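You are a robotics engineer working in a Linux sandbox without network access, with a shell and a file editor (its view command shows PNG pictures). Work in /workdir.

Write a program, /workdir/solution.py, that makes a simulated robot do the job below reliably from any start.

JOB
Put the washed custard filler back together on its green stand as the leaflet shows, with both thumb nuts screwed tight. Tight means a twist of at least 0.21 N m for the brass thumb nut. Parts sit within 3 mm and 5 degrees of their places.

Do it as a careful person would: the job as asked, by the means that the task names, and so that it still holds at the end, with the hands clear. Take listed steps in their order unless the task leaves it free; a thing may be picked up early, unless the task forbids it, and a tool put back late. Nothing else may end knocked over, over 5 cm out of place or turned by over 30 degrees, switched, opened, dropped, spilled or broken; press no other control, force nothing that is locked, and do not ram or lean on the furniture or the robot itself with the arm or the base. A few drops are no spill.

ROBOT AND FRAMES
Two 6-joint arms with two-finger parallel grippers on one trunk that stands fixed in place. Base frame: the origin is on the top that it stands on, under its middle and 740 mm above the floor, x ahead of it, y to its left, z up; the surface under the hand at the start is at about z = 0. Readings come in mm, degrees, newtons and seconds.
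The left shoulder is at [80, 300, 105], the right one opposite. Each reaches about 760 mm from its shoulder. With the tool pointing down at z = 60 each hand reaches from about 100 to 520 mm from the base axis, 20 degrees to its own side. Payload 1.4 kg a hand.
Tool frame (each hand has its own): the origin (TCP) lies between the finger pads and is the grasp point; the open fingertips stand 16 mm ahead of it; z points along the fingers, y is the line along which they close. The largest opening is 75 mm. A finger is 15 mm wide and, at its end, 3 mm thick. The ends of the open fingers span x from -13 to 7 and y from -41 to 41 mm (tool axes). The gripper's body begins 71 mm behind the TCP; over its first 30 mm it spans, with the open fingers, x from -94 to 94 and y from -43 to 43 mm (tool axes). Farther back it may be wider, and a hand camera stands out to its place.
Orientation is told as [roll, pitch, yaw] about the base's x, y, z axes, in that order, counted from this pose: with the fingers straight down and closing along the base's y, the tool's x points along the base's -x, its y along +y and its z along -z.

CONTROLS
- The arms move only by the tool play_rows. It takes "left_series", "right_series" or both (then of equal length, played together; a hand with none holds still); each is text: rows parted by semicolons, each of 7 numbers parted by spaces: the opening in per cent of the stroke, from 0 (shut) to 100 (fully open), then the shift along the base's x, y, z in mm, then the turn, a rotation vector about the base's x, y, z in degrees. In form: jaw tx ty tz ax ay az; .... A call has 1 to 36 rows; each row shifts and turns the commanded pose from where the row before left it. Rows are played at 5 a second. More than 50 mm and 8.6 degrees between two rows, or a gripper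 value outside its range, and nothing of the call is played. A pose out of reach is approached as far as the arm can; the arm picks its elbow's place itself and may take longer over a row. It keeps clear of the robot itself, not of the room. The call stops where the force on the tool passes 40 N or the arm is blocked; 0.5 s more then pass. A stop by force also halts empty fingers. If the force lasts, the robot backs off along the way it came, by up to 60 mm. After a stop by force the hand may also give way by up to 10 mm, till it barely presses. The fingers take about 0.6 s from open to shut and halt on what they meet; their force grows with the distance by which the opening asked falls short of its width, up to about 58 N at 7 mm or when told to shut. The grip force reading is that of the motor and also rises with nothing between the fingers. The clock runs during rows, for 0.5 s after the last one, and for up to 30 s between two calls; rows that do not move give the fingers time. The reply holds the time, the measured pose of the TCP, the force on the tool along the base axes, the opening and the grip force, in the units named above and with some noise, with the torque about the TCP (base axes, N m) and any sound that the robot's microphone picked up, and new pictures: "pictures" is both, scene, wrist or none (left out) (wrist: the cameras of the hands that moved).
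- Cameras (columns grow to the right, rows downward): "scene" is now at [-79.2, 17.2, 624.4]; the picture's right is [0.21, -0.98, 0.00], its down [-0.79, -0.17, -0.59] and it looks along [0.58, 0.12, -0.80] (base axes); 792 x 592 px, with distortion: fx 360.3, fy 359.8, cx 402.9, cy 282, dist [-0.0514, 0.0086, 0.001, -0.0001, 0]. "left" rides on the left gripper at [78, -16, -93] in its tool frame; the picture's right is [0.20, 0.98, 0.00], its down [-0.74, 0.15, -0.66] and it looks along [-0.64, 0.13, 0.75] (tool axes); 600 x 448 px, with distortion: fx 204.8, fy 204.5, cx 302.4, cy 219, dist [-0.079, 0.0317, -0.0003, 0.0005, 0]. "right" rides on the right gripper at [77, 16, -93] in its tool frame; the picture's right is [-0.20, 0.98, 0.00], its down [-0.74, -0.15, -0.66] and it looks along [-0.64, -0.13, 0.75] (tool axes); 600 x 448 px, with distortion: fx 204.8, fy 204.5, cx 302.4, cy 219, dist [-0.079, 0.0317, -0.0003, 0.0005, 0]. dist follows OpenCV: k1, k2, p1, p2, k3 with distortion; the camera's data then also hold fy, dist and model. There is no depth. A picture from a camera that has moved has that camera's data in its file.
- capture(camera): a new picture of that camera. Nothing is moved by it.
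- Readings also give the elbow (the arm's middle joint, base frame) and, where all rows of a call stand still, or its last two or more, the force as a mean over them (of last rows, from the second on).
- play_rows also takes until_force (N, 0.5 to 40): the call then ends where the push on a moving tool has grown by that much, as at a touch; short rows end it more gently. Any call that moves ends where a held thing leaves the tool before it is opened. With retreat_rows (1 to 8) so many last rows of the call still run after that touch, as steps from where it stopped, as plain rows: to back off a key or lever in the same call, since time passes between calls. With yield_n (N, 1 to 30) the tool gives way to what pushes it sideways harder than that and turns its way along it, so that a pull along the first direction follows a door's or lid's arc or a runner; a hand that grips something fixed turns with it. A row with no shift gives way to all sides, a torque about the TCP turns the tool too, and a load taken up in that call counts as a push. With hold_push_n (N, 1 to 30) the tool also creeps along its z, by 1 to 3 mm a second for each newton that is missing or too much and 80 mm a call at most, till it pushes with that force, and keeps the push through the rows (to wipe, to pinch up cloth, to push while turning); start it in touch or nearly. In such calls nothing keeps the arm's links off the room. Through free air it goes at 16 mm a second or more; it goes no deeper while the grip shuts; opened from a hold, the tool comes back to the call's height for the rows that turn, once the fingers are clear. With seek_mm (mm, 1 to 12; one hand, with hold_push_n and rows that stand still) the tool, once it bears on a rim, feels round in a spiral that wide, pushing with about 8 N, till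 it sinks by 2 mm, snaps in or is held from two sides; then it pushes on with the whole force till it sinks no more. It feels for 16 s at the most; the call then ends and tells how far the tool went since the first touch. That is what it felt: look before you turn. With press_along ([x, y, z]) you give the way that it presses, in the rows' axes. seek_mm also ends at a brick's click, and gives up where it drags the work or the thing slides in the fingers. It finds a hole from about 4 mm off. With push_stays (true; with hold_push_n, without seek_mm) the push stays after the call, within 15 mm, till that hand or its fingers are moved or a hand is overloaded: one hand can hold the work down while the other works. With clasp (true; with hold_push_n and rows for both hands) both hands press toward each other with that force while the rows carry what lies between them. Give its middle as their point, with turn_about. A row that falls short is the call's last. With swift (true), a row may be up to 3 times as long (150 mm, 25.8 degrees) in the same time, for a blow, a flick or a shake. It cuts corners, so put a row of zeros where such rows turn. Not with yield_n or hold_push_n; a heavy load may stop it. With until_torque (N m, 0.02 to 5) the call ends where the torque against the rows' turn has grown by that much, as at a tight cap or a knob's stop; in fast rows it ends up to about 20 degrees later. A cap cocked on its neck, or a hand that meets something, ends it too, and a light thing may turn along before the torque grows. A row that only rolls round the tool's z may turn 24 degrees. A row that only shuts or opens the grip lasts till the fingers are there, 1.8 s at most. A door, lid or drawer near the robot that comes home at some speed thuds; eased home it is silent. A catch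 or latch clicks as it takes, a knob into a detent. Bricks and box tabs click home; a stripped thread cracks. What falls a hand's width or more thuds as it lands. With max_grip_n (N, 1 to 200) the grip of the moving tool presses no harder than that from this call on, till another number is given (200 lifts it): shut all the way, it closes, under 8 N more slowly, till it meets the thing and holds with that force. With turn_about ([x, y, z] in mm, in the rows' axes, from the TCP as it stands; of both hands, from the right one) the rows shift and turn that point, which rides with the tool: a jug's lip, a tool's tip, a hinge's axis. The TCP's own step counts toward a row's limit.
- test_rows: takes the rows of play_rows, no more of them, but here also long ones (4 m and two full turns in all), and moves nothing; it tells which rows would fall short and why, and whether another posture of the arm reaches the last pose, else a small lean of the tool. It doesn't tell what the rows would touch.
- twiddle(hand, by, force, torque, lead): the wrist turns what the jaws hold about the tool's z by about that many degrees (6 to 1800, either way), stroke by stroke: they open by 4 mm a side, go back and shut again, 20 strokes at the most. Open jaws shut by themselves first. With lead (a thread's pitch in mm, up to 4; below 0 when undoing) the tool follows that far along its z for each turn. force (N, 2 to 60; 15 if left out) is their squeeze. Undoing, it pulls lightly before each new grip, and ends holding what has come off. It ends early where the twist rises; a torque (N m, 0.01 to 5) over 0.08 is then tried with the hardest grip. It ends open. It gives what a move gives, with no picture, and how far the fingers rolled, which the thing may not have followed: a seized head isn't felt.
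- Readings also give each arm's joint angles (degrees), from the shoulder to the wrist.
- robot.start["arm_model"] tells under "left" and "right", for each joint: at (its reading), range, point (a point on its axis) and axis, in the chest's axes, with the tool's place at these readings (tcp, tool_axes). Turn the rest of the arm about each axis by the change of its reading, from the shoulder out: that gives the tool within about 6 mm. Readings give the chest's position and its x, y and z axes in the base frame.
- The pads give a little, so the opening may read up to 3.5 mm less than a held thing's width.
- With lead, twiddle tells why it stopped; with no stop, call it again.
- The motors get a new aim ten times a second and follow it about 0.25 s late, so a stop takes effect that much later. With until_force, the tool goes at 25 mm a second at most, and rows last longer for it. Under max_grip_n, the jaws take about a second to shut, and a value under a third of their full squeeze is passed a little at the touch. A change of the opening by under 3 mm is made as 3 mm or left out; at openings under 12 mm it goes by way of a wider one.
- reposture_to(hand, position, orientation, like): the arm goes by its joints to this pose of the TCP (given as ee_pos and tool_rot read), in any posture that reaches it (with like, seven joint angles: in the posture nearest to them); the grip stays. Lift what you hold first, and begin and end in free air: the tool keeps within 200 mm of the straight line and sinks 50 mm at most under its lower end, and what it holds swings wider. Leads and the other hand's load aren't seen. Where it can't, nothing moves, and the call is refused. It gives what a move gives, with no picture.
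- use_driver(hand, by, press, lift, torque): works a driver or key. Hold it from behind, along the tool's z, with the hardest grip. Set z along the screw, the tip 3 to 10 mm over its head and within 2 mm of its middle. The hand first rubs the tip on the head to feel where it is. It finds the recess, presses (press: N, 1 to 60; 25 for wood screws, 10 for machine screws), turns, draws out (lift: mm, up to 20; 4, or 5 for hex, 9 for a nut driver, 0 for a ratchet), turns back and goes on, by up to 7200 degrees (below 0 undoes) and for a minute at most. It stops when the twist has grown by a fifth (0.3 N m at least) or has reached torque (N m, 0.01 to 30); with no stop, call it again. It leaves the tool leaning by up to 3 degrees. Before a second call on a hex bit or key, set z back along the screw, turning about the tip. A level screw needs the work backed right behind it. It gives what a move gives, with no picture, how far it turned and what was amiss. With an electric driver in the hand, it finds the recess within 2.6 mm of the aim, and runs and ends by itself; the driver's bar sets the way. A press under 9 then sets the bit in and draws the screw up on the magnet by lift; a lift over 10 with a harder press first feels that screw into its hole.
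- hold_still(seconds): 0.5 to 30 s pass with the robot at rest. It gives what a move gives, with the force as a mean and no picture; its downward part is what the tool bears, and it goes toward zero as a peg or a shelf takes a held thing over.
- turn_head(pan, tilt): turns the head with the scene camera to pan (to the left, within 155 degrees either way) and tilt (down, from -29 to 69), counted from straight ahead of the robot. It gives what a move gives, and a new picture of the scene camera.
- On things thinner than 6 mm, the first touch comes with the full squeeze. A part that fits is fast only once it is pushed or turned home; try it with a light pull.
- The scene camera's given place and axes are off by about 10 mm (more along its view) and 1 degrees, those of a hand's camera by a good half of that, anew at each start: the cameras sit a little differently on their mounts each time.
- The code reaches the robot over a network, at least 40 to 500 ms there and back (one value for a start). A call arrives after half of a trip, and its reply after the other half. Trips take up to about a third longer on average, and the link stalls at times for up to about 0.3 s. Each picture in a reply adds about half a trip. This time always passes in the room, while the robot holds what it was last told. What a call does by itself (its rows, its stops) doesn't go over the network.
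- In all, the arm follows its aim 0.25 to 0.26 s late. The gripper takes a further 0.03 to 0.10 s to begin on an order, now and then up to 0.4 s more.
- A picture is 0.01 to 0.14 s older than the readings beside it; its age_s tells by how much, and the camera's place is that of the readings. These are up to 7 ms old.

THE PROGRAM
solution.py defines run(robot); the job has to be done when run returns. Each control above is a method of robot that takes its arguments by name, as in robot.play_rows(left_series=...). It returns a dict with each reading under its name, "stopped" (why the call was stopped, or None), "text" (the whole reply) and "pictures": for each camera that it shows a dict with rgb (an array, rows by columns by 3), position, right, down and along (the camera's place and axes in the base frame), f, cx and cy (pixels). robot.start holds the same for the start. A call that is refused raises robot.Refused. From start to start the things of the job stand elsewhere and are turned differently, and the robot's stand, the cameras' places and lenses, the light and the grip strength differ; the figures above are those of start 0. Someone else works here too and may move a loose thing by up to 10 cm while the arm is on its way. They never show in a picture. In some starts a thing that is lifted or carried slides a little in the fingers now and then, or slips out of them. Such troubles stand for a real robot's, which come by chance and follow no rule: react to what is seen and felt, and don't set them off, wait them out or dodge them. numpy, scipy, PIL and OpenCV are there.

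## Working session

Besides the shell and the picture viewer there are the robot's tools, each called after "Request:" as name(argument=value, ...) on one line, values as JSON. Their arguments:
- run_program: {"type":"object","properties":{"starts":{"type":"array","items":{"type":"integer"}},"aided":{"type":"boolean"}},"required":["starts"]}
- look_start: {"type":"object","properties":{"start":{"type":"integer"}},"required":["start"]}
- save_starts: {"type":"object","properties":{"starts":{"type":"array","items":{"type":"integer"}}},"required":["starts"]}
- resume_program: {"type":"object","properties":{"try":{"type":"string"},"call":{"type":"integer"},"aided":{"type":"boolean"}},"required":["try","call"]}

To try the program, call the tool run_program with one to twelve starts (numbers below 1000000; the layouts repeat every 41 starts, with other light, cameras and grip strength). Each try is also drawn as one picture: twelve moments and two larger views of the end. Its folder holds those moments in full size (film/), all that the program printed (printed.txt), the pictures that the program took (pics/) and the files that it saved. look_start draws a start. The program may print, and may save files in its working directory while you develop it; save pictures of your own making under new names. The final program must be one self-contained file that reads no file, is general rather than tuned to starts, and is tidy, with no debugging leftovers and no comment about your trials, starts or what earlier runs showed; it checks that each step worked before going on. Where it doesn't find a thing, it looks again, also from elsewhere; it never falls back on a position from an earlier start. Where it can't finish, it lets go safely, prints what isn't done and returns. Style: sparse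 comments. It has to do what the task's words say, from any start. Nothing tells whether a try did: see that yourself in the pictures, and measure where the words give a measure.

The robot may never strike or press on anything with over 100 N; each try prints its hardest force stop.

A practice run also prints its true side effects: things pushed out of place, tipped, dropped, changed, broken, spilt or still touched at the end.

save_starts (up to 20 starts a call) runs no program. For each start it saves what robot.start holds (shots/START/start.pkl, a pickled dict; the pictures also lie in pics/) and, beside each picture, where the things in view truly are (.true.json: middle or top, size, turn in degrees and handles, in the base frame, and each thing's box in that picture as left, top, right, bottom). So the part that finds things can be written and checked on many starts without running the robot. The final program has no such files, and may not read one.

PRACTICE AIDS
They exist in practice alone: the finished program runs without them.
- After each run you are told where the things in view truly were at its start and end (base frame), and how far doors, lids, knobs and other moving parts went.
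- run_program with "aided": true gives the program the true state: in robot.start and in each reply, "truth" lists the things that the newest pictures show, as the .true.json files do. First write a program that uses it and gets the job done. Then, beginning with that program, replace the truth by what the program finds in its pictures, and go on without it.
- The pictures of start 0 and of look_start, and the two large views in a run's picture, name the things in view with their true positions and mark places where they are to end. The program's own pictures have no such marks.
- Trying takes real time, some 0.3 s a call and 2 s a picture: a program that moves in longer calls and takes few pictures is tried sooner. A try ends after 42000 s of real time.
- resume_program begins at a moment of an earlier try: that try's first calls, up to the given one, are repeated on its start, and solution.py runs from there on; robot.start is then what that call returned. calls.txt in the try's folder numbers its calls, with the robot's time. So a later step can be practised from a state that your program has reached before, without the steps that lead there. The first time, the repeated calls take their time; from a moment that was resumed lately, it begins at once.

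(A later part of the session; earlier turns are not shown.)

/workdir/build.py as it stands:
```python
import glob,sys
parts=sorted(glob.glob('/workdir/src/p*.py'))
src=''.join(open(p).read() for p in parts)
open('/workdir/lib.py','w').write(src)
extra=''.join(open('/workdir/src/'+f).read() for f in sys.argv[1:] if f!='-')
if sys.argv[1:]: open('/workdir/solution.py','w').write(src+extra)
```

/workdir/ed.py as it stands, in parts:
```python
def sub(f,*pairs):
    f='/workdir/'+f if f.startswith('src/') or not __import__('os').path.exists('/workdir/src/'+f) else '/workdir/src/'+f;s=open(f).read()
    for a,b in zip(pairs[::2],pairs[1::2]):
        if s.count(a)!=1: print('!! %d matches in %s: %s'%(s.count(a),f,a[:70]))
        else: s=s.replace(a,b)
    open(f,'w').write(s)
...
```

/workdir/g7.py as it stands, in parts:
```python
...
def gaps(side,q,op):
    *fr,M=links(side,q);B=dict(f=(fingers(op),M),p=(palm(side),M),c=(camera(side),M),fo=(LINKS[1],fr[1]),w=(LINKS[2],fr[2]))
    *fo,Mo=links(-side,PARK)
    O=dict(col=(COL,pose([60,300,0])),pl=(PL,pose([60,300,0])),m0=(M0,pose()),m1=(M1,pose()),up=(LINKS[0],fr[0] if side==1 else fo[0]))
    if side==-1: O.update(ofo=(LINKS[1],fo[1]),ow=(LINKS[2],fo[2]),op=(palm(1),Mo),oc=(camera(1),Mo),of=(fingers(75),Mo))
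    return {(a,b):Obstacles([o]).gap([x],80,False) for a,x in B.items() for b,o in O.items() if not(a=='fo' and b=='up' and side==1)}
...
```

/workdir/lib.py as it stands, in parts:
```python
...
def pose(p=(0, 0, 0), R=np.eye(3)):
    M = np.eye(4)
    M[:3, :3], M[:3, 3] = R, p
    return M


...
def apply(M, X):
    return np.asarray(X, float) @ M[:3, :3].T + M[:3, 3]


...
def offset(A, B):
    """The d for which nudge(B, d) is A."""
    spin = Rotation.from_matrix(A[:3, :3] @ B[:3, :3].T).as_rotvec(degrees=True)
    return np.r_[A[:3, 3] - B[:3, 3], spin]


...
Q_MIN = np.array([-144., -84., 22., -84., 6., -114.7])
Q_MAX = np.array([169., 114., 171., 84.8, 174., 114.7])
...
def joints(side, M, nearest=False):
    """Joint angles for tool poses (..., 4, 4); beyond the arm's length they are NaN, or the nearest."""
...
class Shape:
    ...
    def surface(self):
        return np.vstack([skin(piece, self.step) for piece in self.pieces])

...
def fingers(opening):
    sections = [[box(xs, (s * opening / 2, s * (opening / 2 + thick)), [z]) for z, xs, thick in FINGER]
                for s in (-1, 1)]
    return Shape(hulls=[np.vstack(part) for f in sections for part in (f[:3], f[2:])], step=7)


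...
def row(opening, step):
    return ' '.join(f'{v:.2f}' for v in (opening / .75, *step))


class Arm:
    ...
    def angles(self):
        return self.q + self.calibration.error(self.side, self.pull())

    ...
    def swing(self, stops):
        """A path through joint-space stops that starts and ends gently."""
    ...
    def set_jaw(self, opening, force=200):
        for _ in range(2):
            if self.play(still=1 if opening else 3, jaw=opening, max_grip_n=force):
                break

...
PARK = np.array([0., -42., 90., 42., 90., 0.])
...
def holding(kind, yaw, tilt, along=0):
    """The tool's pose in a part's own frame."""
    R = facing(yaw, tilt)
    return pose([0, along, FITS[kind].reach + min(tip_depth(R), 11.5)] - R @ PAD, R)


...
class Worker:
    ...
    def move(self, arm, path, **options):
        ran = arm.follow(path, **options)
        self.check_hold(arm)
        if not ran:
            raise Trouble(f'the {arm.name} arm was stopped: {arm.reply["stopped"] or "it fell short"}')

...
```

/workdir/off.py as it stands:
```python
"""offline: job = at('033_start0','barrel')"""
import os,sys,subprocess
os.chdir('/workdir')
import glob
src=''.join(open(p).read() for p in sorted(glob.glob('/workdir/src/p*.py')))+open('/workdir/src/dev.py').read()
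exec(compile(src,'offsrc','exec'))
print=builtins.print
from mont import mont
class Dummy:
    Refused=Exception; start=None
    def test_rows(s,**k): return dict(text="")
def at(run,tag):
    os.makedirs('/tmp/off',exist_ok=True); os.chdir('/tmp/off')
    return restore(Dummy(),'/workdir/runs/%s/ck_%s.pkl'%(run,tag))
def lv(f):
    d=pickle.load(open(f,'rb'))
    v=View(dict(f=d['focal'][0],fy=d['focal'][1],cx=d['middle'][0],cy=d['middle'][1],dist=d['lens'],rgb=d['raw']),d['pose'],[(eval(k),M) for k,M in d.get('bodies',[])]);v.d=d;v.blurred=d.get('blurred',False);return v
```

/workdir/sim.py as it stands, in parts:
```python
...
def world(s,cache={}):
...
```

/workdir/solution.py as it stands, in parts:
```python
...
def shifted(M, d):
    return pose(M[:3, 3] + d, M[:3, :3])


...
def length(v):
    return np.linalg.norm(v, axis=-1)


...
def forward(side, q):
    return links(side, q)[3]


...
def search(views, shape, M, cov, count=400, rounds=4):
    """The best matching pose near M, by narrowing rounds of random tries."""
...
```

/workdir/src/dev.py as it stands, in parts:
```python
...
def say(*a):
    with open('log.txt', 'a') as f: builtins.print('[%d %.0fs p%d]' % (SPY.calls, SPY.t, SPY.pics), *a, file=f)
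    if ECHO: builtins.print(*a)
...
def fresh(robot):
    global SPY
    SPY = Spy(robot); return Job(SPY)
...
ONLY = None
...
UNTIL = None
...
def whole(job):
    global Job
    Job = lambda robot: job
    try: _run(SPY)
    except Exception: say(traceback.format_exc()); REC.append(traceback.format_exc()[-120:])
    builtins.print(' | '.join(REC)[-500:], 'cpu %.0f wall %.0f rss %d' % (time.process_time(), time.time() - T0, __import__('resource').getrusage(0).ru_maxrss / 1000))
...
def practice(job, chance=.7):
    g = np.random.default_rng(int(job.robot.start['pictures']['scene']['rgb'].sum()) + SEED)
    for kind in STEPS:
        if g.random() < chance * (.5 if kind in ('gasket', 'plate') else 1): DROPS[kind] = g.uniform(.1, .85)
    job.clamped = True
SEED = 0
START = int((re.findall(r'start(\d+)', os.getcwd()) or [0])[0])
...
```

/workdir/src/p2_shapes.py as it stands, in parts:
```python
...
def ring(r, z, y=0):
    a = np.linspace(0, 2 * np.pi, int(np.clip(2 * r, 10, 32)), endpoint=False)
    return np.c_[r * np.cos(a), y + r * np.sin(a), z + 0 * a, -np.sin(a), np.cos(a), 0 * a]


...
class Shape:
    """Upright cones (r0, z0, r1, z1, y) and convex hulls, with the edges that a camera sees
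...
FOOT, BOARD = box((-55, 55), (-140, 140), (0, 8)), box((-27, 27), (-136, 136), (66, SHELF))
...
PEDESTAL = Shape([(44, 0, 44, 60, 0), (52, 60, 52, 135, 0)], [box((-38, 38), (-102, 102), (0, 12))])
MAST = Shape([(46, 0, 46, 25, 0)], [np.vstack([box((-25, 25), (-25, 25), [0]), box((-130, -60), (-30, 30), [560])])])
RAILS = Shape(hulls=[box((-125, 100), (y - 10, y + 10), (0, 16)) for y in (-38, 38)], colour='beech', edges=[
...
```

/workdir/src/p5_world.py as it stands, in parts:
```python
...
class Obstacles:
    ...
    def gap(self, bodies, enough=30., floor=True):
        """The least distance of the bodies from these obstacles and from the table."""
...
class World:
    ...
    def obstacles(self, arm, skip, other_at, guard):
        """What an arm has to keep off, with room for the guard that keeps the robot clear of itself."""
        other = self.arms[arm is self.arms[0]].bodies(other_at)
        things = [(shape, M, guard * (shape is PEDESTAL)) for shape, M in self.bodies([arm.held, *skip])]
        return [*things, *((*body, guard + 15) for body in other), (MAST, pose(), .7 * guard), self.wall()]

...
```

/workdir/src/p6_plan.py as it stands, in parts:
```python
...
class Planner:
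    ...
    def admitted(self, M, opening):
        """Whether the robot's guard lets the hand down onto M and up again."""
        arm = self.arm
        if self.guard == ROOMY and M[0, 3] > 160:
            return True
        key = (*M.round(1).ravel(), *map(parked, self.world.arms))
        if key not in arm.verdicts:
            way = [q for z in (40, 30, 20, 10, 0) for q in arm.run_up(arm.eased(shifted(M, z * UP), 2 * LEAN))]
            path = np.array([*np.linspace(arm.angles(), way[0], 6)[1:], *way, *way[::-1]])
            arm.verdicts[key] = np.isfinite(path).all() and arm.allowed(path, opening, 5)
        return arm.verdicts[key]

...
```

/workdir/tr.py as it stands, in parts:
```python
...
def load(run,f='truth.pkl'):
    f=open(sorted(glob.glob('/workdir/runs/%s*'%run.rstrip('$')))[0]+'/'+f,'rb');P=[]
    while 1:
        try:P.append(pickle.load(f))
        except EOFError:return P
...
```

```bash
cd /workdir && cat > /tmp/a.py <<'E'
from off import *
import re
from g7 import gaps
from scipy.optimize import least_squares
D=pickle.load(open('/workdir/runs/056_start10/guard.pkl','rb'))
B=[];S=[]
for t in D:
    m=re.search(r'row (\d+)',t['text']);r=int(m.group(1)) if m else 0
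    if r>5:
        sh=float(re.search(r'by ([\d.]+) mm',t['text'])[1])
        B.append(shifted(forward(t['side'],t['way'][r-1]),[0,-sh,0]));S.append((t,r))
B=np.array(B)
def seg(P,Q,c,d):
    t=np.linspace(0,1,61)[:,None,None];X=P+(Q-P)*t;u=((X-c)@(d-c)/((d-c)@(d-c)+1e-9)).clip(0,1);return length(X-c-u[...,None]*(d-c)).min(0)
def dist(p,dy=0):
    return np.min([seg(B[:,:3,:3]@(p[:3]*[1,s,1])+B[:,:3,3]+[0,dy,0],B[:,:3,:3]@(p[3:6]*[1,s,1])+B[:,:3,3]+[0,dy,0],p[6:9],p[6:9]+[0,100,0])-p[9] for s in(-1,1)],0)
def res(p):
    a=dist(p);return a/np.clip((dist(p,-10)-a)/10,.2,1)
rng=np.random.default_rng(0);O=[]
for k in range(20):
    p0=np.array([0,40,10,-30,45,-60,60,210,10,45.])+rng.uniform(-10,10,10)
    r=least_squares(res,p0,loss='cauchy',f_scale=1,max_nfev=150);O.append((r.cost,r.x))
O.sort(key=lambda o:o[0])
for c,x in O[:4]: print(round(c),x.round(1),np.percentile(abs(res(x)),[30,50,70,80,90,95]))
e=res(O[0][1]);print(len(e))
k=0
for (t,r),v in zip(S,e):
    if abs(v)>3:
        k+=1
        if k%2: continue
        g=gaps(t['side'],t['way'][r-1],75);s=sorted(g,key=g.get)[:4];print(t['side'],t['x'],t['tilt'],t['yaw'],round(v),' '.join('%s:%d'%('-'.join(k),round(g[k])) for k in s))
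E
./py /tmp/a.py | head -50; sed -n 2318,2345p runs/056_start10/solution.py | cut -c1-220
```

```text
200 [  0.6  42.5 -35.8 -32.1  39.5 -24.2  59.1 223.4  38.   59.7] [ 0.86  1.58  2.64  3.68  6.59 12.12]
200 [-32.1  39.5 -24.2   0.6  42.5 -35.8  59.1 223.4  38.   59.7] [ 0.86  1.58  2.64  3.68  6.59 12.13]
200 [-32.1  39.5 -24.2   0.6  42.5 -35.8  59.1 223.4  38.   59.7] [ 0.86  1.58  2.64  3.68  6.59 12.1 ]
200 [  0.6  42.5 -35.8 -32.1  39.5 -24.2  59.1 223.4  38.   59.7] [ 0.86  1.58  2.64  3.68  6.59 12.1 ]
240
1 40 0 0 -3 f-pl:21 f-up:31 f-m1:42 f-m0:47
1 40 10 270 43 c-up:-4 c-col:4 p-m1:19 f-m1:23
1 40 24 0 -3 f-pl:18 f-up:32 f-m0:44 f-m1:46
1 40 24 345 -3 f-pl:15 f-up:30 f-m1:41 f-col:47
1 75 -38 345 7 f-pl:-1 p-pl:45 c-up:47 f-col:54
1 75 -22 330 4 f-pl:-4 c-up:37 f-up:47 f-col:51
1 75 -12 240 36 w-m1:2 p-m1:5 fo-m1:10 f-m1:26
1 75 0 255 27 c-col:4 c-up:4 p-m1:24 w-m1:30
1 75 0 315 -10 f-pl:-2 c-up:17 f-up:22 c-col:32
1 75 10 285 46 c-up:-7 c-col:2 f-m1:22 f-pl:38
1 75 24 240 -5 c-up:1 c-col:5 f-pl:21 p-up:24
1 75 24 315 -5 f-pl:14 p-up:21 c-up:21 f-up:23
-1 40 -38 330 3 f-pl:11 f-m1:40 f-m0:45 p-pl:46
-1 40 -12 180 5 fo-m1:-20 f-pl:19 f-m0:37 f-m1:42
-1 40 0 75 23 c-m1:-1 fo-m1:18 p-col:25 f-pl:27
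-1 40 0 105 10 fo-m1:6 c-m1:21 p-col:26 f-col:27
-1 40 0 195 4 fo-m1:-1 f-pl:18 f-m1:25 f-m0:37
-1 40 10 150 4 fo-m1:19 f-pl:24 f-m1:31 f-m0:38
-1 40 10 195 4 fo-m1:17 f-m1:20 f-pl:24 f-m0:38
-1 40 24 105 -4 c-m1:22 f-pl:22 w-m1:30 fo-m1:31
-1 40 24 195 6 f-m1:19 f-pl:27 fo-m1:33 p-m1:38
-1 75 -38 345 7 f-pl:-1 p-pl:45 f-up:50 f-col:54
-1 75 -12 195 4 fo-m1:-3 f-m1:13 f-pl:26 f-m0:29
-1 75 0 75 8 c-m1:7 p-col:26 f-col:28 f-pl:30
-1 75 0 105 21 fo-m1:26 p-col:28 f-pl:29 f-col:32
-1 75 0 195 3 f-m1:17 fo-m1:21 f-pl:24 p-m1:36
-1 75 10 135 4 f-pl:25 f-col:26 f-m1:37 fo-m1:37
-1 75 10 195 3 f-m1:16 f-pl:26 fo-m1:36 p-m1:36
-1 75 24 105 -6 f-pl:11 p-col:20 p-up:23 f-up:24
-1 75 24 135 -4 f-pl:14 f-col:24 p-col:31 f-up:36
-1 75 38 105 -4 f-pl:11 p-col:37 p-up:38 f-up:39
-1 75 53 90 37 c-m0:-5 c-m1:13 w-m1:30 fo-m1:38
    try: _run(SPY)
    except Exception: say(traceback.format_exc()); REC.append(traceback.format_exc()[-120:])
    builtins.print(' | '.join(REC)[-500:], 'cpu %.0f wall %.0f rss %d' % (time.process_time(), time.time() - T0, __import__('resource').getrusage(0).ru_maxrss / 1000))
logged(Arm, 'allowed')

def run(robot):
    job = fresh(robot)
    for arm in job.arms:
        job.move(arm, arm.swing([arm.angles(), arm.angles() - [0, 30, 0, 0, 0, 0], PARK]))
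    out = []
    for arm, x in product(job.arms, (40, 75)):
        for tilt, yaw in product((-38, -22, -12, 0, 10, 24, 38, 53), range(0, 360, 15)):
            tools = [pose([x, y, 0]) @ holding('nut', yaw, tilt) for y in range(120, 200, 4)]
            lead = shifted(tools[0], [60, 0, 60])
            q = joints(arm.side, np.array([lead, *tools]))
            ok = np.nan_to_num(np.minimum(q - Q_MIN, Q_MAX - q).min(1), nan=-9) > 0
            if not ok[1:12].all(): continue
            if not ok[0]: q[0] = q[1] - [0, 10, 0, 0, 0, 0]
            n = 21 if ok[1:].all() else 1 + int(np.argmin(ok[1:]))
            way = [*np.linspace(arm.aim, q[0], 5), *q[1:n]]
            series = ';'.join(row(46, offset(forward(arm.side, b), forward(arm.side, a))) for a, b in zip(way, way[1:]))
            try: text = robot.test_rows(**{arm.name + '_series': series})['text']
            except robot.Refused as e: text = 'refused ' + str(e)
            out.append(dict(side=arm.side, x=x, tilt=tilt, yaw=yaw, way=way, text=text))
    pickle.dump(out, open('guard.pkl', 'wb'))
    builtins.print(len(out), time.time() - T0)
```

```bash
cd /workdir && cp -r src src_old66 && cat > src/x1.py <<'E'

def probe(robot, arm, A, d, opening, n=30):
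    """rows from A along d; returns first blocked index (1-based along d), text"""
    tools = [shifted(A, k * d) for k in range(n + 1)]
    q = joints(arm.side, np.array(tools))
    ok = np.nan_to_num(np.minimum(q - Q_MIN, Q_MAX - q).min(1), nan=-9) > 0
    if not ok[:3].all(): return None, 'reach'
    n = len(q) if ok.all() else int(np.argmin(ok))
    way = [arm.sent, *(forward(arm.side, a) for a in [*np.linspace(arm.aim, q[0], 6)[1:], *q[1:n]])]
    series = ';'.join(row(opening, offset(b, a)) for a, b in zip(way, way[1:]))
    try: text = robot.test_rows(**{arm.name + '_series': series})['text']
    except robot.Refused as e: return None, 'refused ' + str(e)
    m = re.search(r'fall short: row ([\d, ]+)', text)
    if not m: return None, 'free'
    rows = [int(v) - 5 for v in m[1].split(',') if int(v) >= 5]
    return (rows[0] if rows else None), text

def edge(robot, arm, A, d, opening):
    k, text = probe(robot, arm, A, 5 * d, opening)
    if not k: return None, text
    j, text = probe(robot, arm, shifted(A, (5 * k - 9) * d), .5 * d, opening)
    return (5 * k - 9 + .5 * j if j else -5 * k), text

def run(robot):
    job = fresh(robot); out = []
    for arm in job.arms:
        job.move(arm, arm.swing([arm.angles(), arm.angles() - [0, 30, 0, 0, 0, 0], PARK]))
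    arm = job.arms[0]; Y = np.array([0., 1, 0])
    for real, told in (75, 75), (75, 3), (40, 40), (3, 3), (3, 75):
        arm.set_jaw(real); arm.set_jaw(real)
        for yaw in (0, 315):
            res = []
            for x in range(10, 131, 10 if real == told else 30):
                e, t = edge(robot, arm, pose([x, 105, 0]) @ holding('nut', yaw, -10), Y, told)
                res.append('%d:%s' % (x, t[:4] if e is None else 105 + e if e > 0 else '~%d' % (105 - e)))
            say(real, told, yaw, *res)
        res = []
        for z in range(0, 61, 6 if real == told else 18):
            e, t = edge(robot, arm, pose([60, 105, z]) @ holding('nut', 0, -10), Y, told)
            res.append('%d:%s' % (z, t[:4] if e is None else 105 + e if e > 0 else '~%d' % (105 - e)))
        say(real, told, 'z', *res)
    builtins.print(time.time() - T0)
E
python build.py dev.py x1.py && python lint.py
```

```text
unused globals set()
attrs never set ['cost', 'simplices', 'width', 'OPEN', 'start', 'SLACK', 'search', 'STIFFNESS', 'Refused', 'turn_head', 'DRIFT', 'STAND', 'entry', 'play_rows', 'test_rows', 'SAG', 'FRICTION', 'catch', 'equations', 'CENTRES', 'SCENE', 'groups']
attrs never read ['force']
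long lines 0
```

Request:
run_program(starts=[174,200], aided=true)

```text
start 174: the program ran to its end; ended at 49 s after 272 calls; force stops 0; side effects: none; picture: runs/067_start174/film.png
truly, at the start (base frame, mm): custard filler stand middle [360.0, 226.0, 84.0], turned -91.0 degrees; white nozzle middle [520.0, 541.0, 26.0], turned 104.0 degrees; white nozzle middle [466.0, 356.0, 26.0], turned 73.0 degrees; white nozzle middle [229.0, 377.0, 26.0], turned 22.0 degrees; blue gasket middle [190.0, 15.0, 2.0], turned -70.0 degrees; red valve middle [295.0, 570.0, 42.0], turned -90.0 degrees; red valve middle [295.0, 500.0, 42.0], turned -90.0 degrees; red valve middle [295.0, 430.0, 42.0], turned -90.0 degrees; amber barrel middle [555.0, 657.0, 31.0], turned -22.0 degrees; amber barrel middle [350.0, 680.0, 31.0], turned 99.0 degrees; amber barrel middle [434.0, 465.0, 31.0], turned 61.0 degrees; clamp plate middle [395.0, -110.0, 19.0], turned -90.0 degrees; wooden push bar middle [109.0, 97.0, 9.0], turned -76.0 degrees; black piston middle [232.0, 274.0, 44.0], turned 79.0 degrees; black piston middle [583.0, -73.0, 44.0], turned -167.0 degrees; black piston middle [494.0, 49.0, 44.0], turned -54.0 degrees
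truly, at the end (base frame, mm): custard filler stand middle [360.0, 226.0, 84.0], turned -91.0 degrees; white nozzle middle [520.0, 541.0, 26.0], turned 104.0 degrees; white nozzle middle [466.0, 356.0, 26.0], turned 73.0 degrees; white nozzle middle [229.0, 377.0, 26.0], turned 22.0 degrees; blue gasket middle [190.0, 15.0, 2.0], turned -70.0 degrees; red valve middle [295.0, 570.0, 42.0], turned -90.0 degrees; red valve middle [295.0, 500.0, 42.0], turned -90.0 degrees; red valve middle [295.0, 430.0, 42.0], turned -90.0 degrees; amber barrel middle [555.0, 657.0, 31.0], turned -22.0 degrees; amber barrel middle [350.0, 680.0, 31.0], turned 99.0 degrees; amber barrel middle [434.0, 465.0, 31.0], turned 61.0 degrees; clamp plate middle [395.0, -110.0, 19.0], turned -90.0 degrees; wooden push bar middle [109.0, 97.0, 9.0], turned -76.0 degrees; black piston middle [232.0, 274.0, 44.0], turned 79.0 degrees; black piston middle [583.0, -73.0, 44.0], turned -167.0 degrees; black piston middle [494.0, 49.0, 44.0], turned -54.0 degrees
75.15829253196716

start 200: the simulator could not run this start; take another
```

```bash
cd /workdir && cut -d']' -f2- runs/067_start174/log.txt
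```

```text
    play l tool [283.56 296.33 468.02] [57.3 -1.5] yaw -5.5 pull [ 0.2 -0.2  0.4 -1.2 -0.7  0.8] F [-0.4  0.3  0.5] op 75.0 0.0
    play l tool [283.56 296.33 468.02] [57.3 -1.5] yaw -5.5 pull [ 0.2 -0.2  0.4 -1.2 -0.7  0.8] F [-0.6  1.2  2.5] op 75.0 0.0
 75 75 0 10:left 20:135.0 30:134.0 40:133.5 50:132.5 60:133.0 70:135.0 80:139.5 90:147.5 100:164.5 110:~220 120:free 130:free
 75 75 315 10:left 20:left 30:left 40:left 50:159.5 60:166.0 70:177.5 80:214.0 90:213.5 100:209.5 110:205.0 120:202.5 130:200.5
 75 75 z 0:133.0 6:135.0 12:137.5 18:139.5 24:142.0 30:143.0 36:144.5 42:145.5 48:146.0 54:147.5 60:184.0
    play l tool [283.56 296.33 468.02] [57.3 -1.5] yaw -5.5 pull [ 0.2 -0.2  0.4 -1.2 -0.7  0.8] F [0.6 1.4 1.4] op 75.0 0.0
    play l tool [283.56 295.83 468.01] [57.3 -1.5] yaw -4.8 pull [-0.7 -0.3  0.5 -1.4 -1.3  0.8] F [-0.3  0.9  1.6] op 75.0 0.0
 75 3 0 10:left 40:133.5 70:135.0 100:164.5 130:free
 75 3 315 10:left 40:left 70:177.5 100:209.5 130:200.5
 75 3 z 0:133.0 18:139.5 36:144.5 54:147.5
    play l tool [283.56 296.03 468.02] [57.3 -1.4] yaw -32.0 pull [-0.1 -0.2  0.5 -1.3 -1.1  0.4] F [0.7 0.  1.3] op 40.0 0.1
    play l tool [283.57 296.51 468.02] [57.3 -1.4] yaw -32.0 pull [ 0.7 -0.2  0.5 -1.3 -0.5  0.4] F [ 0.8 -0.3  1.4] op 40.0 0.1
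 40 40 0 10:150.0 20:152.5 30:151.5 40:150.5 50:150.0 60:150.0 70:152.5 80:156.5 90:165.0 100:181.0 110:230.0 120:free 130:free
 40 40 315 10:left 20:left 30:163.0 40:164.0 50:167.0 60:170.5 70:176.5 80:186.5 90:203.5 100:208.0 110:205.0 120:202.5 130:200.5
 40 40 z 0:150.0 6:152.5 12:154.5 18:157.0 24:159.5 30:161.0 36:162.0 42:163.0 48:164.0 54:165.0 60:201.0
    play l tool [283.57 296.52 468.  ] [57.3 -1.4] yaw -31.1 pull [ 0.3 -0.3  0.6 -1.4 -0.8  0.4] F [ 1.2 -0.1  1.7] op 4.0 0.1
    play l tool [283.57 296.52 468.  ] [57.3 -1.4] yaw -31.1 pull [ 0.3 -0.3  0.6 -1.4 -0.8  0.4] F [0.1 0.3 0. ] op 4.0 0.0
 3 3 0 10:168.5 20:170.0 30:169.0 40:169.0 50:168.0 60:168.0 70:170.0 80:175.0 90:183.0 100:199.5 110:246.5 120:free 130:free
 3 3 315 10:189.5 20:182.5 30:177.5 40:175.5 50:176.0 60:178.5 70:181.5 80:187.5 90:196.5 100:206.5 110:205.0 120:202.5 130:200.5
 3 3 z 0:168.0 6:170.5 12:173.0 18:175.0 24:177.0 30:179.0 36:179.5 42:180.5 48:182.0 54:183.0 60:218.0
    play l tool [283.57 296.52 468.  ] [57.3 -1.4] yaw -31.1 pull [ 0.3 -0.3  0.6 -1.4 -0.8  0.4] F [-0.9 -0.4  0.6] op 4.0 0.1
    play l tool [283.57 296.52 468.  ] [57.3 -1.4] yaw -31.1 pull [ 0.3 -0.3  0.6 -1.4 -0.8  0.4] F [-0.2 -0.1  1.5] op 4.0 0.0
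 3 75 0 10:168.5 40:169.0 70:170.0 100:199.5 130:free
 3 75 315 10:189.5 40:175.5 70:181.5 100:206.5 130:200.5
 3 75 z 0:168.0 18:175.0 36:179.5 54:183.0
```

```bash
cd /workdir && cat > /tmp/a.py <<'E'
from off import *
import re
from scipy.optimize import least_squares
D=pickle.load(open('/workdir/runs/056_start10/guard.pkl','rb'))
B=[];S=[];OP=[]
for t in D:
    m=re.search(r'row (\d+)',t['text']);r=int(m.group(1)) if m else 0
    if r>5:
        sh=float(re.search(r'by ([\d.]+) mm',t['text'])[1])
        B.append(shifted(forward(t['side'],t['way'][r-1]),[0,-2,0]));S.append((t['side'],t['x'],t['tilt'],t['yaw']));OP.append(75)
n0=len(B)
for l in open('/workdir/runs/067_start174/log.txt'):
    w=l.split(']')[1].split()
    if w[0]!=w[1]: continue
    for e in w[3:]:
        a,b=e.split(':')
        if b[0].isdigit():
            B.append(pose([60,float(b),int(a)] if w[2]=='z' else [int(a),float(b),0])@holding('nut',0 if w[2]=='z' else int(w[2]),-10));OP.append(max(int(w[0]),4));S.append((w[0],w[2],a))
X=[apply(M,fingers(o).surface()) for M,o in zip(B,OP)];n=min(map(len,X));X=np.array([x[:n] for x in X]);print(X.shape)
def cyl(p,X):
    a=length(X[...,:2]-p[:2])-p[2];b=X[...,2]-p[3];return np.where((a>0)&(b>0),np.hypot(a,b),np.maximum(a,b)).min(1)
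def cap(p,X):
    d=X-[p[0],p[1],p[3]-p[2]];d[...,1]=d[...,1].clip(None,0);return length(d).min(1)-p[2]
for f in cyl,cap:
    r=least_squares(lambda p:f(p,X),[60,215,40,58.],loss='cauchy',f_scale=1);e=f(r.x,X)
    print(f.__name__,r.x.round(1),np.percentile(e[:n0],[1,10,30,50,70,80,90]).round(1),np.percentile(e[n0:],[1,10,30,50,70,80,90]).round(1))
    print([(s,round(v)) for s,v in zip(S[n0:],e[n0:]) if abs(v)>2.5 and s[0]=='40'])
E
./py /tmp/a.py
```

```text
(337, 724, 3)
cyl [ 57.7 229.4  46.6  58.6] [-10.5  -2.7  -0.6   0.7   2.5   3.4   4.9] [-10.   -8.2  -4.7  -3.3  -2.5  -1.1   2.2]
[(('40', '0', '10'), -6), (('40', '0', '20'), -8), (('40', '0', '30'), -7), (('40', '0', '40'), -6), (('40', '0', '50'), -5), (('40', '0', '60'), -3), (('40', '0', '70'), -3), (('40', '0', '90'), -3), (('40', '0', '100'), -4), (('40', '315', '30'), -4), (('40', '315', '40'), -6), (('40', '315', '50'), -6), (('40', '315', '60'), -8), (('40', '315', '70'), -8), (('40', '315', '80'), -8), (('40', '315', '90'), -10), (('40', '315', '100'), -9), (('40', '315', '120'), 8), (('40', '315', '130'), 17), (('40', 'z', '0'), -3), (('40', 'z', '12'), -3), (('40', 'z', '18'), -3), (('40', 'z', '24'), -3), (('40', 'z', '30'), -3), (('40', 'z', '36'), -4), (('40', 'z', '42'), -3), (('40', 'z', '48'), -3), (('40', 'z', '60'), 5)]
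cap [ 58.6 220.4  40.2  81.8] [-4.6 -2.6 -0.3  1.4  3.   4.   5.4] [-17.5  -8.3  -5.   -4.1  -3.1  -1.9   4.1]
[(('40', '0', '10'), -8), (('40', '0', '20'), -10), (('40', '0', '30'), -8), (('40', '0', '40'), -7), (('40', '0', '50'), -5), (('40', '0', '60'), -4), (('40', '0', '70'), -4), (('40', '0', '80'), -3), (('40', '0', '90'), -3), (('40', '0', '110'), 8), (('40', '315', '30'), -6), (('40', '315', '40'), -8), (('40', '315', '50'), -8), (('40', '315', '60'), -7), (('40', '315', '70'), -4), (('40', '315', '80'), -3), (('40', '315', '90'), -8), (('40', '315', '100'), -5), (('40', '315', '110'), 3), (('40', '315', '120'), 12), (('40', '315', '130'), 21), (('40', 'z', '0'), -4), (('40', 'z', '6'), -4), (('40', 'z', '12'), -3), (('40', 'z', '18'), -3), (('40', 'z', '24'), -4), (('40', 'z', '30'), -5), (('40', 'z', '36'), -5), (('40', 'z', '42'), -5), (('40', 'z', '48'), -4), (('40', 'z', '54'), -3), (('40', 'z', '60'), -17)]
```

```bash
cd /workdir && cat ed.py && cat > /tmp/e.py <<'E'
from ed import *
sub('p2_shapes.py', "MAST = Shape(", "FOOT = Shape(hulls=[np.vstack([ring(20, z)[::3, :3] + [0, y, 0] for z in (0, 32) for y in (-71, 71)])])\nMAST = Shape(")
sub('p5_world.py', """        return [*things, *((*body, guard + 15)""", """        things += [(FOOT, M, 19 + .7 * guard) for shape, M, _ in things if shape is PEDESTAL]
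        return [*things, *((*body, guard + 15)""")
sub('p6_plan.py', '''        """Whether the robot's guard lets the hand down onto M and up again."""''', '''        """Whether the robot's guard, which goes by the fingers as they stand, lets the hand down onto M and up."""''',
"""        key = (*M.round(1).ravel(), *map(parked, self.world.arms))
        if key not in arm.verdicts:
""", """        key = (*M.round(1).ravel(), opening, *map(parked, self.world.arms))
        if key not in arm.verdicts:
            wide = min(opening + 3, 75)
            if not arm.held and abs(arm.opening - wide) > 2.5 and self.gap(arm.angles(), wide, 4) > 3:
                arm.set_jaw(wide)
""")
E
./py /tmp/e.py; cat dry.py; cat src/x3.py
```

```text
def sub(f,*pairs):
    f='/workdir/'+f if f.startswith('src/') or not __import__('os').path.exists('/workdir/src/'+f) else '/workdir/src/'+f;s=open(f).read()
    for a,b in zip(pairs[::2],pairs[1::2]):
        if s.count(a)!=1: print('!! %d matches in %s: %s'%(s.count(a),f,a[:70]))
        else: s=s.replace(a,b)
    open(f,'w').write(s)
def add(f,t): open('/workdir/src/'+f,'a').write(t)
def func(f,text):
    """replace (or append) the def/class whose header starts text"""
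    import re
    f='/workdir/src/'+f;s=open(f).read();text=text.strip('\n')+'\n';head=text.split('\n')[0];ind=len(head)-len(head.lstrip());key=re.match(r'\s*(def \w+\(|class \w+)',head).group(0)
    L=s.split('\n');I=[i for i,l in enumerate(L) if l.startswith(key)]
    if len(I)>1: print('!! ambiguous',key);return
    if not I: s=s.rstrip('\n')+'\n'+('\n' if ind else '\n\n')+text
    else:
        i=I[0];j=i+1
        while j<len(L) and (not L[j].strip() or len(L[j])-len(L[j].lstrip())>ind): j+=1
        while not L[j-1].strip(): j-=1
        s='\n'.join(L[:i]+text.rstrip('\n').split('\n')+L[j:])
    open(f,'w').write(s)
"""dry.py starts...: kinematic dry run with stubbed vision (env C = calibration seed)"""
import os,sys,glob
os.chdir('/workdir')
exec(open('/workdir/off.py').read().replace("print=builtins.print","pr=builtins.print"))
exec(open('/workdir/sim.py').read().replace('from off import *','').replace('import off','').replace('off.VERBOSE=False;',''))
VERBOSE=False
OUT=[]
def say(*a): pass
def print(*a): OUT.append('!'+' '.join(map(str,a))[:60])
def snap(*a,**k): pass
keep=checkpoint=snap
CALS=pickle.load(open('/workdir/cals.pkl','rb'))
def stub():
    Arm.SAG=Arm.SAG*0;Arm.FRICTION=Arm.FRICTION*0;Arm.bend=lambda s,q,push=0:np.zeros(6);Arm.lag=lambda s,q:(np.zeros(6),np.zeros(6))
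    def play(s,aims=(),still=0,jaw=None,picture=False,**o):
        SPY.calls+=1
        if jaw is not None: s.jaw=jaw
        if s.jaw: s.opening=s.jaw
        elif not s.held:
            P=apply(s.tool(),PAD);JOB.world.bodies();p=min((p for p in JOB.world.parts if p.kind in FITS),key=lambda p:p.shape.gap(apply(inverse(p.pose),P[None]))[0]+.01*length(p.middle()-P)+3*p.home*(p.kind!='nut'))
            s.opening=width(p.kind,inverse(s.tool())@p.pose)-1.5
        A=np.array([s.aim,*aims])
        if not np.isfinite(A).all(): raise Trouble('a move is out of reach')
        s.aim=s.q=A[-1].clip(Q_MIN,Q_MAX);s.sent=forward(s.side,s.q);s.reply=dict(stopped=None);s.moment=np.array([0,0,.6*TIGHT])
        return True
    Arm.play=play
    Worker.look=lambda s,arm:None;Job.sight=lambda *a:None;World.review=World.scan=lambda *a:None
    Job.on_seat=lambda s,arm,part,seat:5. if part.kind=='nozzle' and seat[1,3]==0 and not part.__dict__.setdefault('n',[]) and not part.n.append(1) else 0.
    Worker.examine=lambda s,p:setattr(p,'seen_from',200)
    Worker.seek=lambda s,enough,most=None:enough()
    _t=Screwer.tighten
    def t(s):
        global TIGHT
        TIGHT=1
        try: return _t(s)
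        finally: TIGHT=0
    Screwer.tighten=t
    def rd(s,lowest):
        s.grip(25);P=s.arc(0,s.sweep,12);s.arm.play(P);st=s.arm.stretched(np.array([s.at(a) for a in range(0,s.sweep+1,10)])).any()
        if s.sweep<120 or st: OUT.append('screw:%s%d%s q%.0f'%(s.arm.name[0].upper(),s.sweep,'S'*int(st),P[:,2].min()))
        s.nut.seat=pose([0,s.nut.seat[1,3],CLAMPED])
    Screwer.run_down=rd
    _e=Job.enter
    def e(s,arm,seat):
        r=_e(s,arm,seat);k=arm.held.kind;st=bool(arm.stretched(arm.tool()));q=arm.angles();h=holdinfo(Part(k,arm.grip),pose())
        if st or k in STRIPS and (q[2]<62 or h[:2]=='53') or ALL and k in STRIPS: OUT.append('%s:%s%s q%.0f(%s)'%(k[:3],arm.name[0].upper(),'S'*st,q[2],h))
        return r
    Job.enter=e
    _r=Job.reach_for
    def r(s,arm,part,g):
        h=_r(s,arm,part,g)
        if arm.stretched(arm.tool()): OUT.append('pickS-'+part.kind[:3])
        return h
    Job.reach_for=r
    _p=Job.put_down
    def p(s,arm,c):
        part=arm.held;_p(s,arm,c);OUT.append('%s>%s%s'%(part.kind[:3],arm.name[0],part.pose[:3,3].round().astype(int).tolist()))
    Job.put_down=p
TIGHT=0;ALL=int(os.environ.get('ALL',0))
def make(s,c):
    global JOB
    JOB=job=world(s);w=job.world;g=np.random.default_rng(1000*c+s)
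    if c:
        x=CALS[g.integers(len(CALS))][:60].copy()*g.choice([-1,1])
        for side in (1,-1):
            for k in (0,4): b=job.calibration.block(side,k);job.calibration.x[b]=x[b]
    for a in job.arms: a.q=PARK-job.calibration.error(a.side,0);a.aim=a.q.copy();a.sent=forward(a.side,a.q);a.reply=dict(stopped=None)
    w.ready=1;return job
_stubbed=[]
def dry(s,c):
    job=make(s,c);w=job.world
    if not _stubbed: _stubbed.append(stub())
    OUT.clear();t=time.time()
    try:
        for kind in STEPS:
            for y in STEPS[kind][:KINDS[kind][0]-w.count(kind)]:
                p=Part(kind,pose());p.seat=pose([0,y,FITS[kind].seat]);p.home=True;w.parts.append(p)
            if ONLY_ and kind not in ONLY_:
                for p,y in zip([p for p in w.parts if p.kind==kind and not p.home],job.free(kind)): p.seat=pose([0,y,FITS[kind].seat if kind!='nut' else CLAMPED]);p.home=True
                continue
            job.fill(kind)
        job.withdraw()
    except Trouble as e: OUT.append('FAIL '+kind)
    o=[]
    for x in OUT:
        if o and o[-1][0]==x: o[-1][1]+=1
        else: o.append([x,1])
    pr(s,'c%d'%c,' '.join(x+('*%d'%n if n>1 else '') for x,n in o)[:400].replace(', ',','),'%.0fs'%(time.time()-t),flush=True)
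ONLY_=os.environ.get('ONLY','').split()
R.Refused=type('Refused',(Exception,),{})
if __name__=='__main__':
    for s in map(int,sys.argv[1:]):
        for c in map(int,os.environ.get('C','1').split()): dry(s,c)

def run(robot):
    global VERBOSE, UNTIL, CAP, SEED, ONLY, SIMCAP
    VERBOSE = False; UNTIL = None; CAP = 4500; SEED = 0
    job = fresh(robot); job.clamped = True
    if START % 41 == 10: ONLY = ['nut']; CAP = 1500
    else: practice(job)
    whole(job)
```

```bash
cd /workdir && cat > src/x3.py <<'E'

def run(robot):
    global VERBOSE, UNTIL, CAP, SEED, ONLY, SIMCAP
    VERBOSE = False; UNTIL = None; CAP = 4500; SEED = 0
    job = fresh(robot); job.clamped = True
    if START % 41 in (10, 36): ONLY = ['nut']; CAP = 1500
    elif START % 41 == 9: ONLY = ['nozzle']; CAP = 1500
    else: practice(job)
    whole(job)
E
python build.py dev.py x3.py && python lint.py && python dry.py 10 36 9
```

```text
unused globals set()
attrs never set ['cost', 'simplices', 'width', 'OPEN', 'start', 'SLACK', 'search', 'STIFFNESS', 'Refused', 'turn_head', 'DRIFT', 'STAND', 'entry', 'play_rows', 'test_rows', 'SAG', 'FRICTION', 'catch', 'equations', 'CENTRES', 'SCENE', 'groups']
attrs never read ['force']
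long lines 0
10 c1  15s
36 c1 pickS-bar bar:R q36(38/44) 20s
9 c1  18s
```

Request:
run_program(starts=[174,215,256,241,282,214], aided=true)

```text
start 174: the program ran to its end; ended at 361 s after 252 calls; force stops 0; side effects: none; picture: runs/068_start174/film.png
truly, at the start (base frame, mm): custard filler stand middle [360.0, 226.0, 84.0], turned -91.0 degrees; white nozzle middle [520.0, 541.0, 26.0], turned 104.0 degrees; white nozzle middle [466.0, 356.0, 26.0], turned 73.0 degrees; white nozzle middle [229.0, 377.0, 26.0], turned 22.0 degrees; blue gasket middle [190.0, 15.0, 2.0], turned -70.0 degrees; red valve middle [295.0, 570.0, 42.0], turned -90.0 degrees; red valve middle [295.0, 500.0, 42.0], turned -90.0 degrees; red valve middle [295.0, 430.0, 42.0], turned -90.0 degrees; amber barrel middle [555.0, 657.0, 31.0], turned -22.0 degrees; amber barrel middle [350.0, 680.0, 31.0], turned 99.0 degrees; amber barrel middle [434.0, 465.0, 31.0], turned 61.0 degrees; clamp plate middle [395.0, -110.0, 19.0], turned -90.0 degrees; wooden push bar middle [109.0, 97.0, 9.0], turned -76.0 degrees; black piston middle [232.0, 274.0, 44.0], turned 79.0 degrees; black piston middle [583.0, -73.0, 44.0], turned -167.0 degrees; black piston middle [494.0, 49.0, 44.0], turned -54.0 degrees
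truly, at the end (base frame, mm): custard filler stand middle [360.0, 226.0, 84.0], turned -91.0 degrees; white nozzle middle [520.0, 541.0, 26.0], turned 104.0 degrees; white nozzle middle [466.0, 356.0, 26.0], turned 73.0 degrees; white nozzle middle [229.0, 377.0, 26.0], turned 22.0 degrees; blue gasket middle [190.0, 15.0, 2.0], turned -70.0 degrees; red valve middle [295.0, 570.0, 42.0], turned -90.0 degrees; red valve middle [295.0, 500.0, 42.0], turned -90.0 degrees; red valve middle [295.0, 430.0, 42.0], turned -90.0 degrees; amber barrel middle [555.0, 657.0, 31.0], turned -22.0 degrees; amber barrel middle [350.0, 680.0, 31.0], turned 99.0 degrees; amber barrel middle [434.0, 465.0, 31.0], turned 61.0 degrees; clamp plate middle [395.0, -110.0, 19.0], turned -90.0 degrees; wooden push bar middle [109.0, 97.0, 9.0], turned -76.0 degrees; black piston middle [232.0, 274.0, 44.0], turned 79.0 degrees; black piston middle [583.0, -73.0, 44.0], turned -167.0 degrees; black piston middle [494.0, 49.0, 44.0], turned -54.0 degrees
30 the nut is not where it was | 206 the nut is not in the fingers | 252 Not done: 1 x gasket not in place, 3 x nozzle not in place, 3 x valve  cpu 99 wall 437 rss 280

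start 215: the program ran to its end; ended at 524 s after 387 calls; force stops 0; side effects: none; picture: runs/068_start215/film.png
truly, at the start (base frame, mm): custard filler stand middle [360.0, 226.0, 84.0], turned -91.0 degrees; white nozzle middle [520.0, 541.0, 26.0], turned 104.0 degrees; white nozzle middle [466.0, 356.0, 26.0], turned 73.0 degrees; white nozzle middle [229.0, 377.0, 26.0], turned 22.0 degrees; blue gasket middle [190.0, 15.0, 2.0], turned -70.0 degrees; red valve middle [295.0, 570.0, 42.0], turned -90.0 degrees; red valve middle [295.0, 500.0, 42.0], turned -90.0 degrees; red valve middle [295.0, 430.0, 42.0], turned -90.0 degrees; amber barrel middle [555.0, 657.0, 31.0], turned -22.0 degrees; amber barrel middle [350.0, 680.0, 31.0], turned 99.0 degrees; amber barrel middle [434.0, 465.0, 31.0], turned 61.0 degrees; clamp plate middle [395.0, -110.0, 19.0], turned -90.0 degrees; wooden push bar middle [109.0, 97.0, 9.0], turned -76.0 degrees; black piston middle [232.0, 274.0, 44.0], turned 79.0 degrees; black piston middle [583.0, -73.0, 44.0], turned -167.0 degrees; black piston middle [494.0, 49.0, 44.0], turned -54.0 degrees
truly, at the end (base frame, mm): custard filler stand middle [360.0, 226.0, 84.0], turned -91.0 degrees; white nozzle middle [520.0, 541.0, 26.0], turned 104.0 degrees; white nozzle middle [466.0, 356.0, 26.0], turned 73.0 degrees; white nozzle middle [229.0, 377.0, 26.0], turned 22.0 degrees; blue gasket middle [190.0, 15.0, 2.0], turned -70.0 degrees; red valve middle [295.0, 570.0, 42.0], turned -90.0 degrees; red valve middle [295.0, 500.0, 42.0], turned -90.0 degrees; red valve middle [295.0, 430.0, 42.0], turned -90.0 degrees; amber barrel middle [555.0, 657.0, 31.0], turned -22.0 degrees;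 amber barrel middle [350.0, 680.0, 31.0], turned 99.0 degrees; amber barrel middle [434.0, 465.0, 31.0], turned 61.0 degrees; clamp plate middle [395.0, -110.0, 19.0], turned -90.0 degrees; wooden push bar middle [109.0, 97.0, 9.0], turned -76.0 degrees; black piston middle [232.0, 274.0, 44.0], turned 79.0 degrees; black piston middle [583.0, -73.0, 44.0], turned -167.0 degrees; black piston middle [494.0, 49.0, 44.0], turned -54.0 degrees
257 the nut is not in the fingers | 387 Not done: 1 x gasket not in place, 3 x nozzle not in place, 3 x valve  cpu 162 wall 623 rss 275

start 256: the program ran to its end; ended at 876 s after 631 calls; force stops 0; side effects: none; picture: runs/068_start256/film.png
truly, at the start (base frame, mm): custard filler stand middle [360.0, 226.0, 84.0], turned -91.0 degrees; white nozzle middle [520.0, 541.0, 26.0], turned 104.0 degrees; white nozzle middle [466.0, 356.0, 26.0], turned 73.0 degrees; white nozzle middle [229.0, 377.0, 26.0], turned 22.0 degrees; blue gasket middle [190.0, 15.0, 2.0], turned -70.0 degrees; red valve middle [295.0, 570.0, 42.0], turned -90.0 degrees; red valve middle [295.0, 500.0, 42.0], turned -90.0 degrees; red valve middle [295.0, 430.0, 42.0], turned -90.0 degrees; amber barrel middle [555.0, 657.0, 31.0], turned -22.0 degrees; amber barrel middle [350.0, 680.0, 31.0], turned 99.0 degrees; amber barrel middle [434.0, 465.0, 31.0], turned 61.0 degrees; clamp plate middle [395.0, -110.0, 19.0], turned -90.0 degrees; wooden push bar middle [109.0, 97.0, 9.0], turned -76.0 degrees; black piston middle [232.0, 274.0, 44.0], turned 79.0 degrees; black piston middle [583.0, -73.0, 44.0], turned -167.0 degrees; black piston middle [494.0, 49.0, 44.0], turned -54.0 degrees
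truly, at the end (base frame, mm): custard filler stand middle [359.0, 226.0, 84.0], turned -91.0 degrees; white nozzle middle [520.0, 541.0, 26.0], turned 104.0 degrees; white nozzle middle [466.0, 356.0, 26.0], turned 73.0 degrees; white nozzle middle [229.0, 377.0, 26.0], turned 22.0 degrees; blue gasket middle [190.0, 15.0, 2.0], turned -70.0 degrees; red valve middle [295.0, 570.0, 42.0], turned -90.0 degrees; red valve middle [295.0, 500.0, 42.0], turned -90.0 degrees; red valve middle [295.0, 430.0, 42.0], turned -90.0 degrees; amber barrel middle [555.0, 657.0, 31.0], turned -22.0 degrees; amber barrel middle [350.0, 680.0, 31.0], turned 99.0 degrees; amber barrel middle [434.0, 465.0, 31.0], turned 61.0 degrees; clamp plate middle [395.0, -110.0, 19.0], turned -90.0 degrees; wooden push bar middle [109.0, 97.0, 9.0], turned -76.0 degrees; black piston middle [232.0, 274.0, 44.0], turned 79.0 degrees; black piston middle [583.0, -73.0, 44.0], turned -167.0 degrees; black piston middle [494.0, 49.0, 44.0], turned -54.0 degrees
199 the nut is not in the fingers | 523 the nut cannot be taken as planned | 631 Not done: 1 x gasket not in place, 3 x nozzle not in place, 3 x valve  cpu 305 wall 1032 rss 279

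start 241: the simulator could not run this start; take another

start 282: the program ran to its end; ended at 437 s after 644 calls; force stops 0; side effects: none; picture: runs/068_start282/film.png
truly, at the start (base frame, mm): custard filler stand middle [369.0, 118.0, 84.0], turned -88.0 degrees; white nozzle middle [148.0, 194.0, 26.0], turned 87.0 degrees; white nozzle middle [418.0, 470.0, 26.0], turned -175.0 degrees; white nozzle middle [247.0, 429.0, 26.0], turned 10.0 degrees; blue gasket middle [305.0, -210.0, 18.0], turned -90.0 degrees; red valve middle [295.0, 470.0, 42.0], turned -90.0 degrees; red valve middle [295.0, 400.0, 42.0], turned -90.0 degrees; red valve middle [295.0, 330.0, 42.0], turned -90.0 degrees; amber barrel middle [472.0, 574.0, 31.0], turned -146.0 degrees; amber barrel middle [151.0, 297.0, 31.0], turned -30.0 degrees; amber barrel middle [482.0, 185.0, 31.0], turned 71.0 degrees; clamp plate middle [395.0, -210.0, 19.0], turned -90.0 degrees; wooden push bar middle [534.0, -212.0, 9.0], turned 89.0 degrees; black piston middle [494.0, 270.0, 44.0], turned 160.0 degrees; black piston middle [423.0, 331.0, 44.0], turned 179.0 degrees; black piston middle [267.0, -7.0, 44.0], turned -1.0 degrees
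truly, at the end (base frame, mm): custard filler stand middle [368.0, 118.0, 84.0], turned -88.0 degrees; white nozzle middle [148.0, 194.0, 26.0], turned 87.0 degrees; white nozzle middle [418.0, 470.0, 26.0], turned -175.0 degrees; white nozzle middle [247.0, 429.0, 26.0], turned 10.0 degrees; blue gasket middle [305.0, -210.0, 18.0], turned -90.0 degrees; red valve middle [295.0, 470.0, 42.0], turned -90.0 degrees; red valve middle [295.0, 400.0, 42.0], turned -90.0 degrees; red valve middle [295.0, 330.0, 42.0], turned -90.0 degrees; amber barrel middle [472.0, 574.0, 31.0], turned -146.0 degrees; amber barrel middle [151.0, 297.0, 31.0], turned -30.0 degrees; amber barrel middle [482.0, 185.0, 31.0], turned 71.0 degrees; clamp plate middle [395.0, -210.0, 19.0], turned -90.0 degrees; wooden push bar middle [534.0, -212.0, 9.0], turned 89.0 degrees; black piston middle [494.0, 270.0, 44.0], turned 160.0 degrees; black piston middle [423.0, 331.0, 44.0], turned 179.0 degrees; black piston middle [267.0, -7.0, 44.0], turned -1.0 degrees
71 the nut cannot be taken as planned | 278 the right hand has met something | 591 no place to put the nut down | 594 no place to put the nut down | 595 no place to put the nut down | 596 no place to put the nut down | 644 Not done: 1 x gasket not in place, 3 x nozzle not in place, 3 x valve  cpu 122 wall 603 rss 273

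start 214: the program ran to its end; ended at 1285 s after 342 calls; force stops 0; side effects: none; picture: runs/068_start214/film.png
truly, at the start (base frame, mm): custard filler stand middle [315.0, -50.0, 84.0], turned -90.0 degrees; white nozzle middle [28.0, 168.0, 26.0], turned -4.0 degrees; white nozzle middle [491.0, -70.0, 26.0], turned 156.0 degrees; blue gasket middle [255.0, -360.0, 18.0], turned -90.0 degrees; red valve middle [245.0, 320.0, 42.0], turned -90.0 degrees; red valve middle [245.0, 250.0, 42.0], turned -90.0 degrees; red valve middle [245.0, 180.0, 42.0], turned -90.0 degrees; amber barrel middle [461.0, 209.0, 31.0], turned 61.0 degrees; amber barrel middle [210.0, 129.0, 31.0], turned 1.0 degrees; amber barrel middle [109.0, -87.0, 31.0], turned 80.0 degrees; clamp plate middle [345.0, -360.0, 19.0], turned -90.0 degrees; wooden push bar middle [412.0, -247.0, 19.0], turned 95.0 degrees; black piston middle [447.0, 285.0, 44.0], turned -93.0 degrees; black piston middle [208.0, -134.0, 44.0], turned 154.0 degrees; black piston middle [180.0, 25.0, 44.0], turned -73.0 degrees; brass thumb nut middle [115.0, 82.0, 9.0], turned -109.0 degrees
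truly, at the end (base frame, mm): custard filler stand middle [315.0, -50.0, 84.0], turned -90.0 degrees; white nozzle middle [315.0, 26.0, 70.0], turned 49.0 degrees; white nozzle middle [315.0, -50.0, 70.0], turned -60.0 degrees; white nozzle middle [315.0, -126.0, 70.0], turned -174.0 degrees; blue gasket middle [255.0, -360.0, 18.0], turned -90.0 degrees; red valve middle [245.0, 320.0, 42.0], turned -90.0 degrees; red valve middle [245.0, 250.0, 42.0], turned -90.0 degrees; red valve middle [245.0, 180.0, 42.0], turned -90.0 degrees; amber barrel middle [461.0, 209.0, 31.0], turned 61.0 degrees; amber barrel middle [210.0, 129.0, 31.0], turned 1.0 degrees; amber barrel middle [109.0, -87.0, 31.0], turned 80.0 degrees; clamp plate middle [345.0, -360.0, 19.0], turned -90.0 degrees; wooden push bar middle [412.0, -247.0, 19.0], turned 95.0 degrees; black piston middle [447.0, 285.0, 44.0], turned -93.0 degrees; black piston middle [208.0, -134.0, 44.0], turned 154.0 degrees; black piston middle [180.0, 25.0, 44.0], turned -73.0 degrees
 | 259 the nozzle cannot be taken as planned | 268 the nozzle cannot be taken as planned | 280 the nozzle cannot be taken as planned | 290 the nozzle cannot be taken as planned | 297 the nozzle cannot be taken as planned | 299 the nozzle cannot be taken as planned | 306 the nozzle is not where it was | 325 the nozzle is not in the fingers | 339 the nozzle is not where it was | P: raise RuntimeError('cap')
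                                               ^^^^^^^^^^^^^^^^^^^^^^^^^
RuntimeError: cap
 cpu 563 wall 1512 rss 279
```

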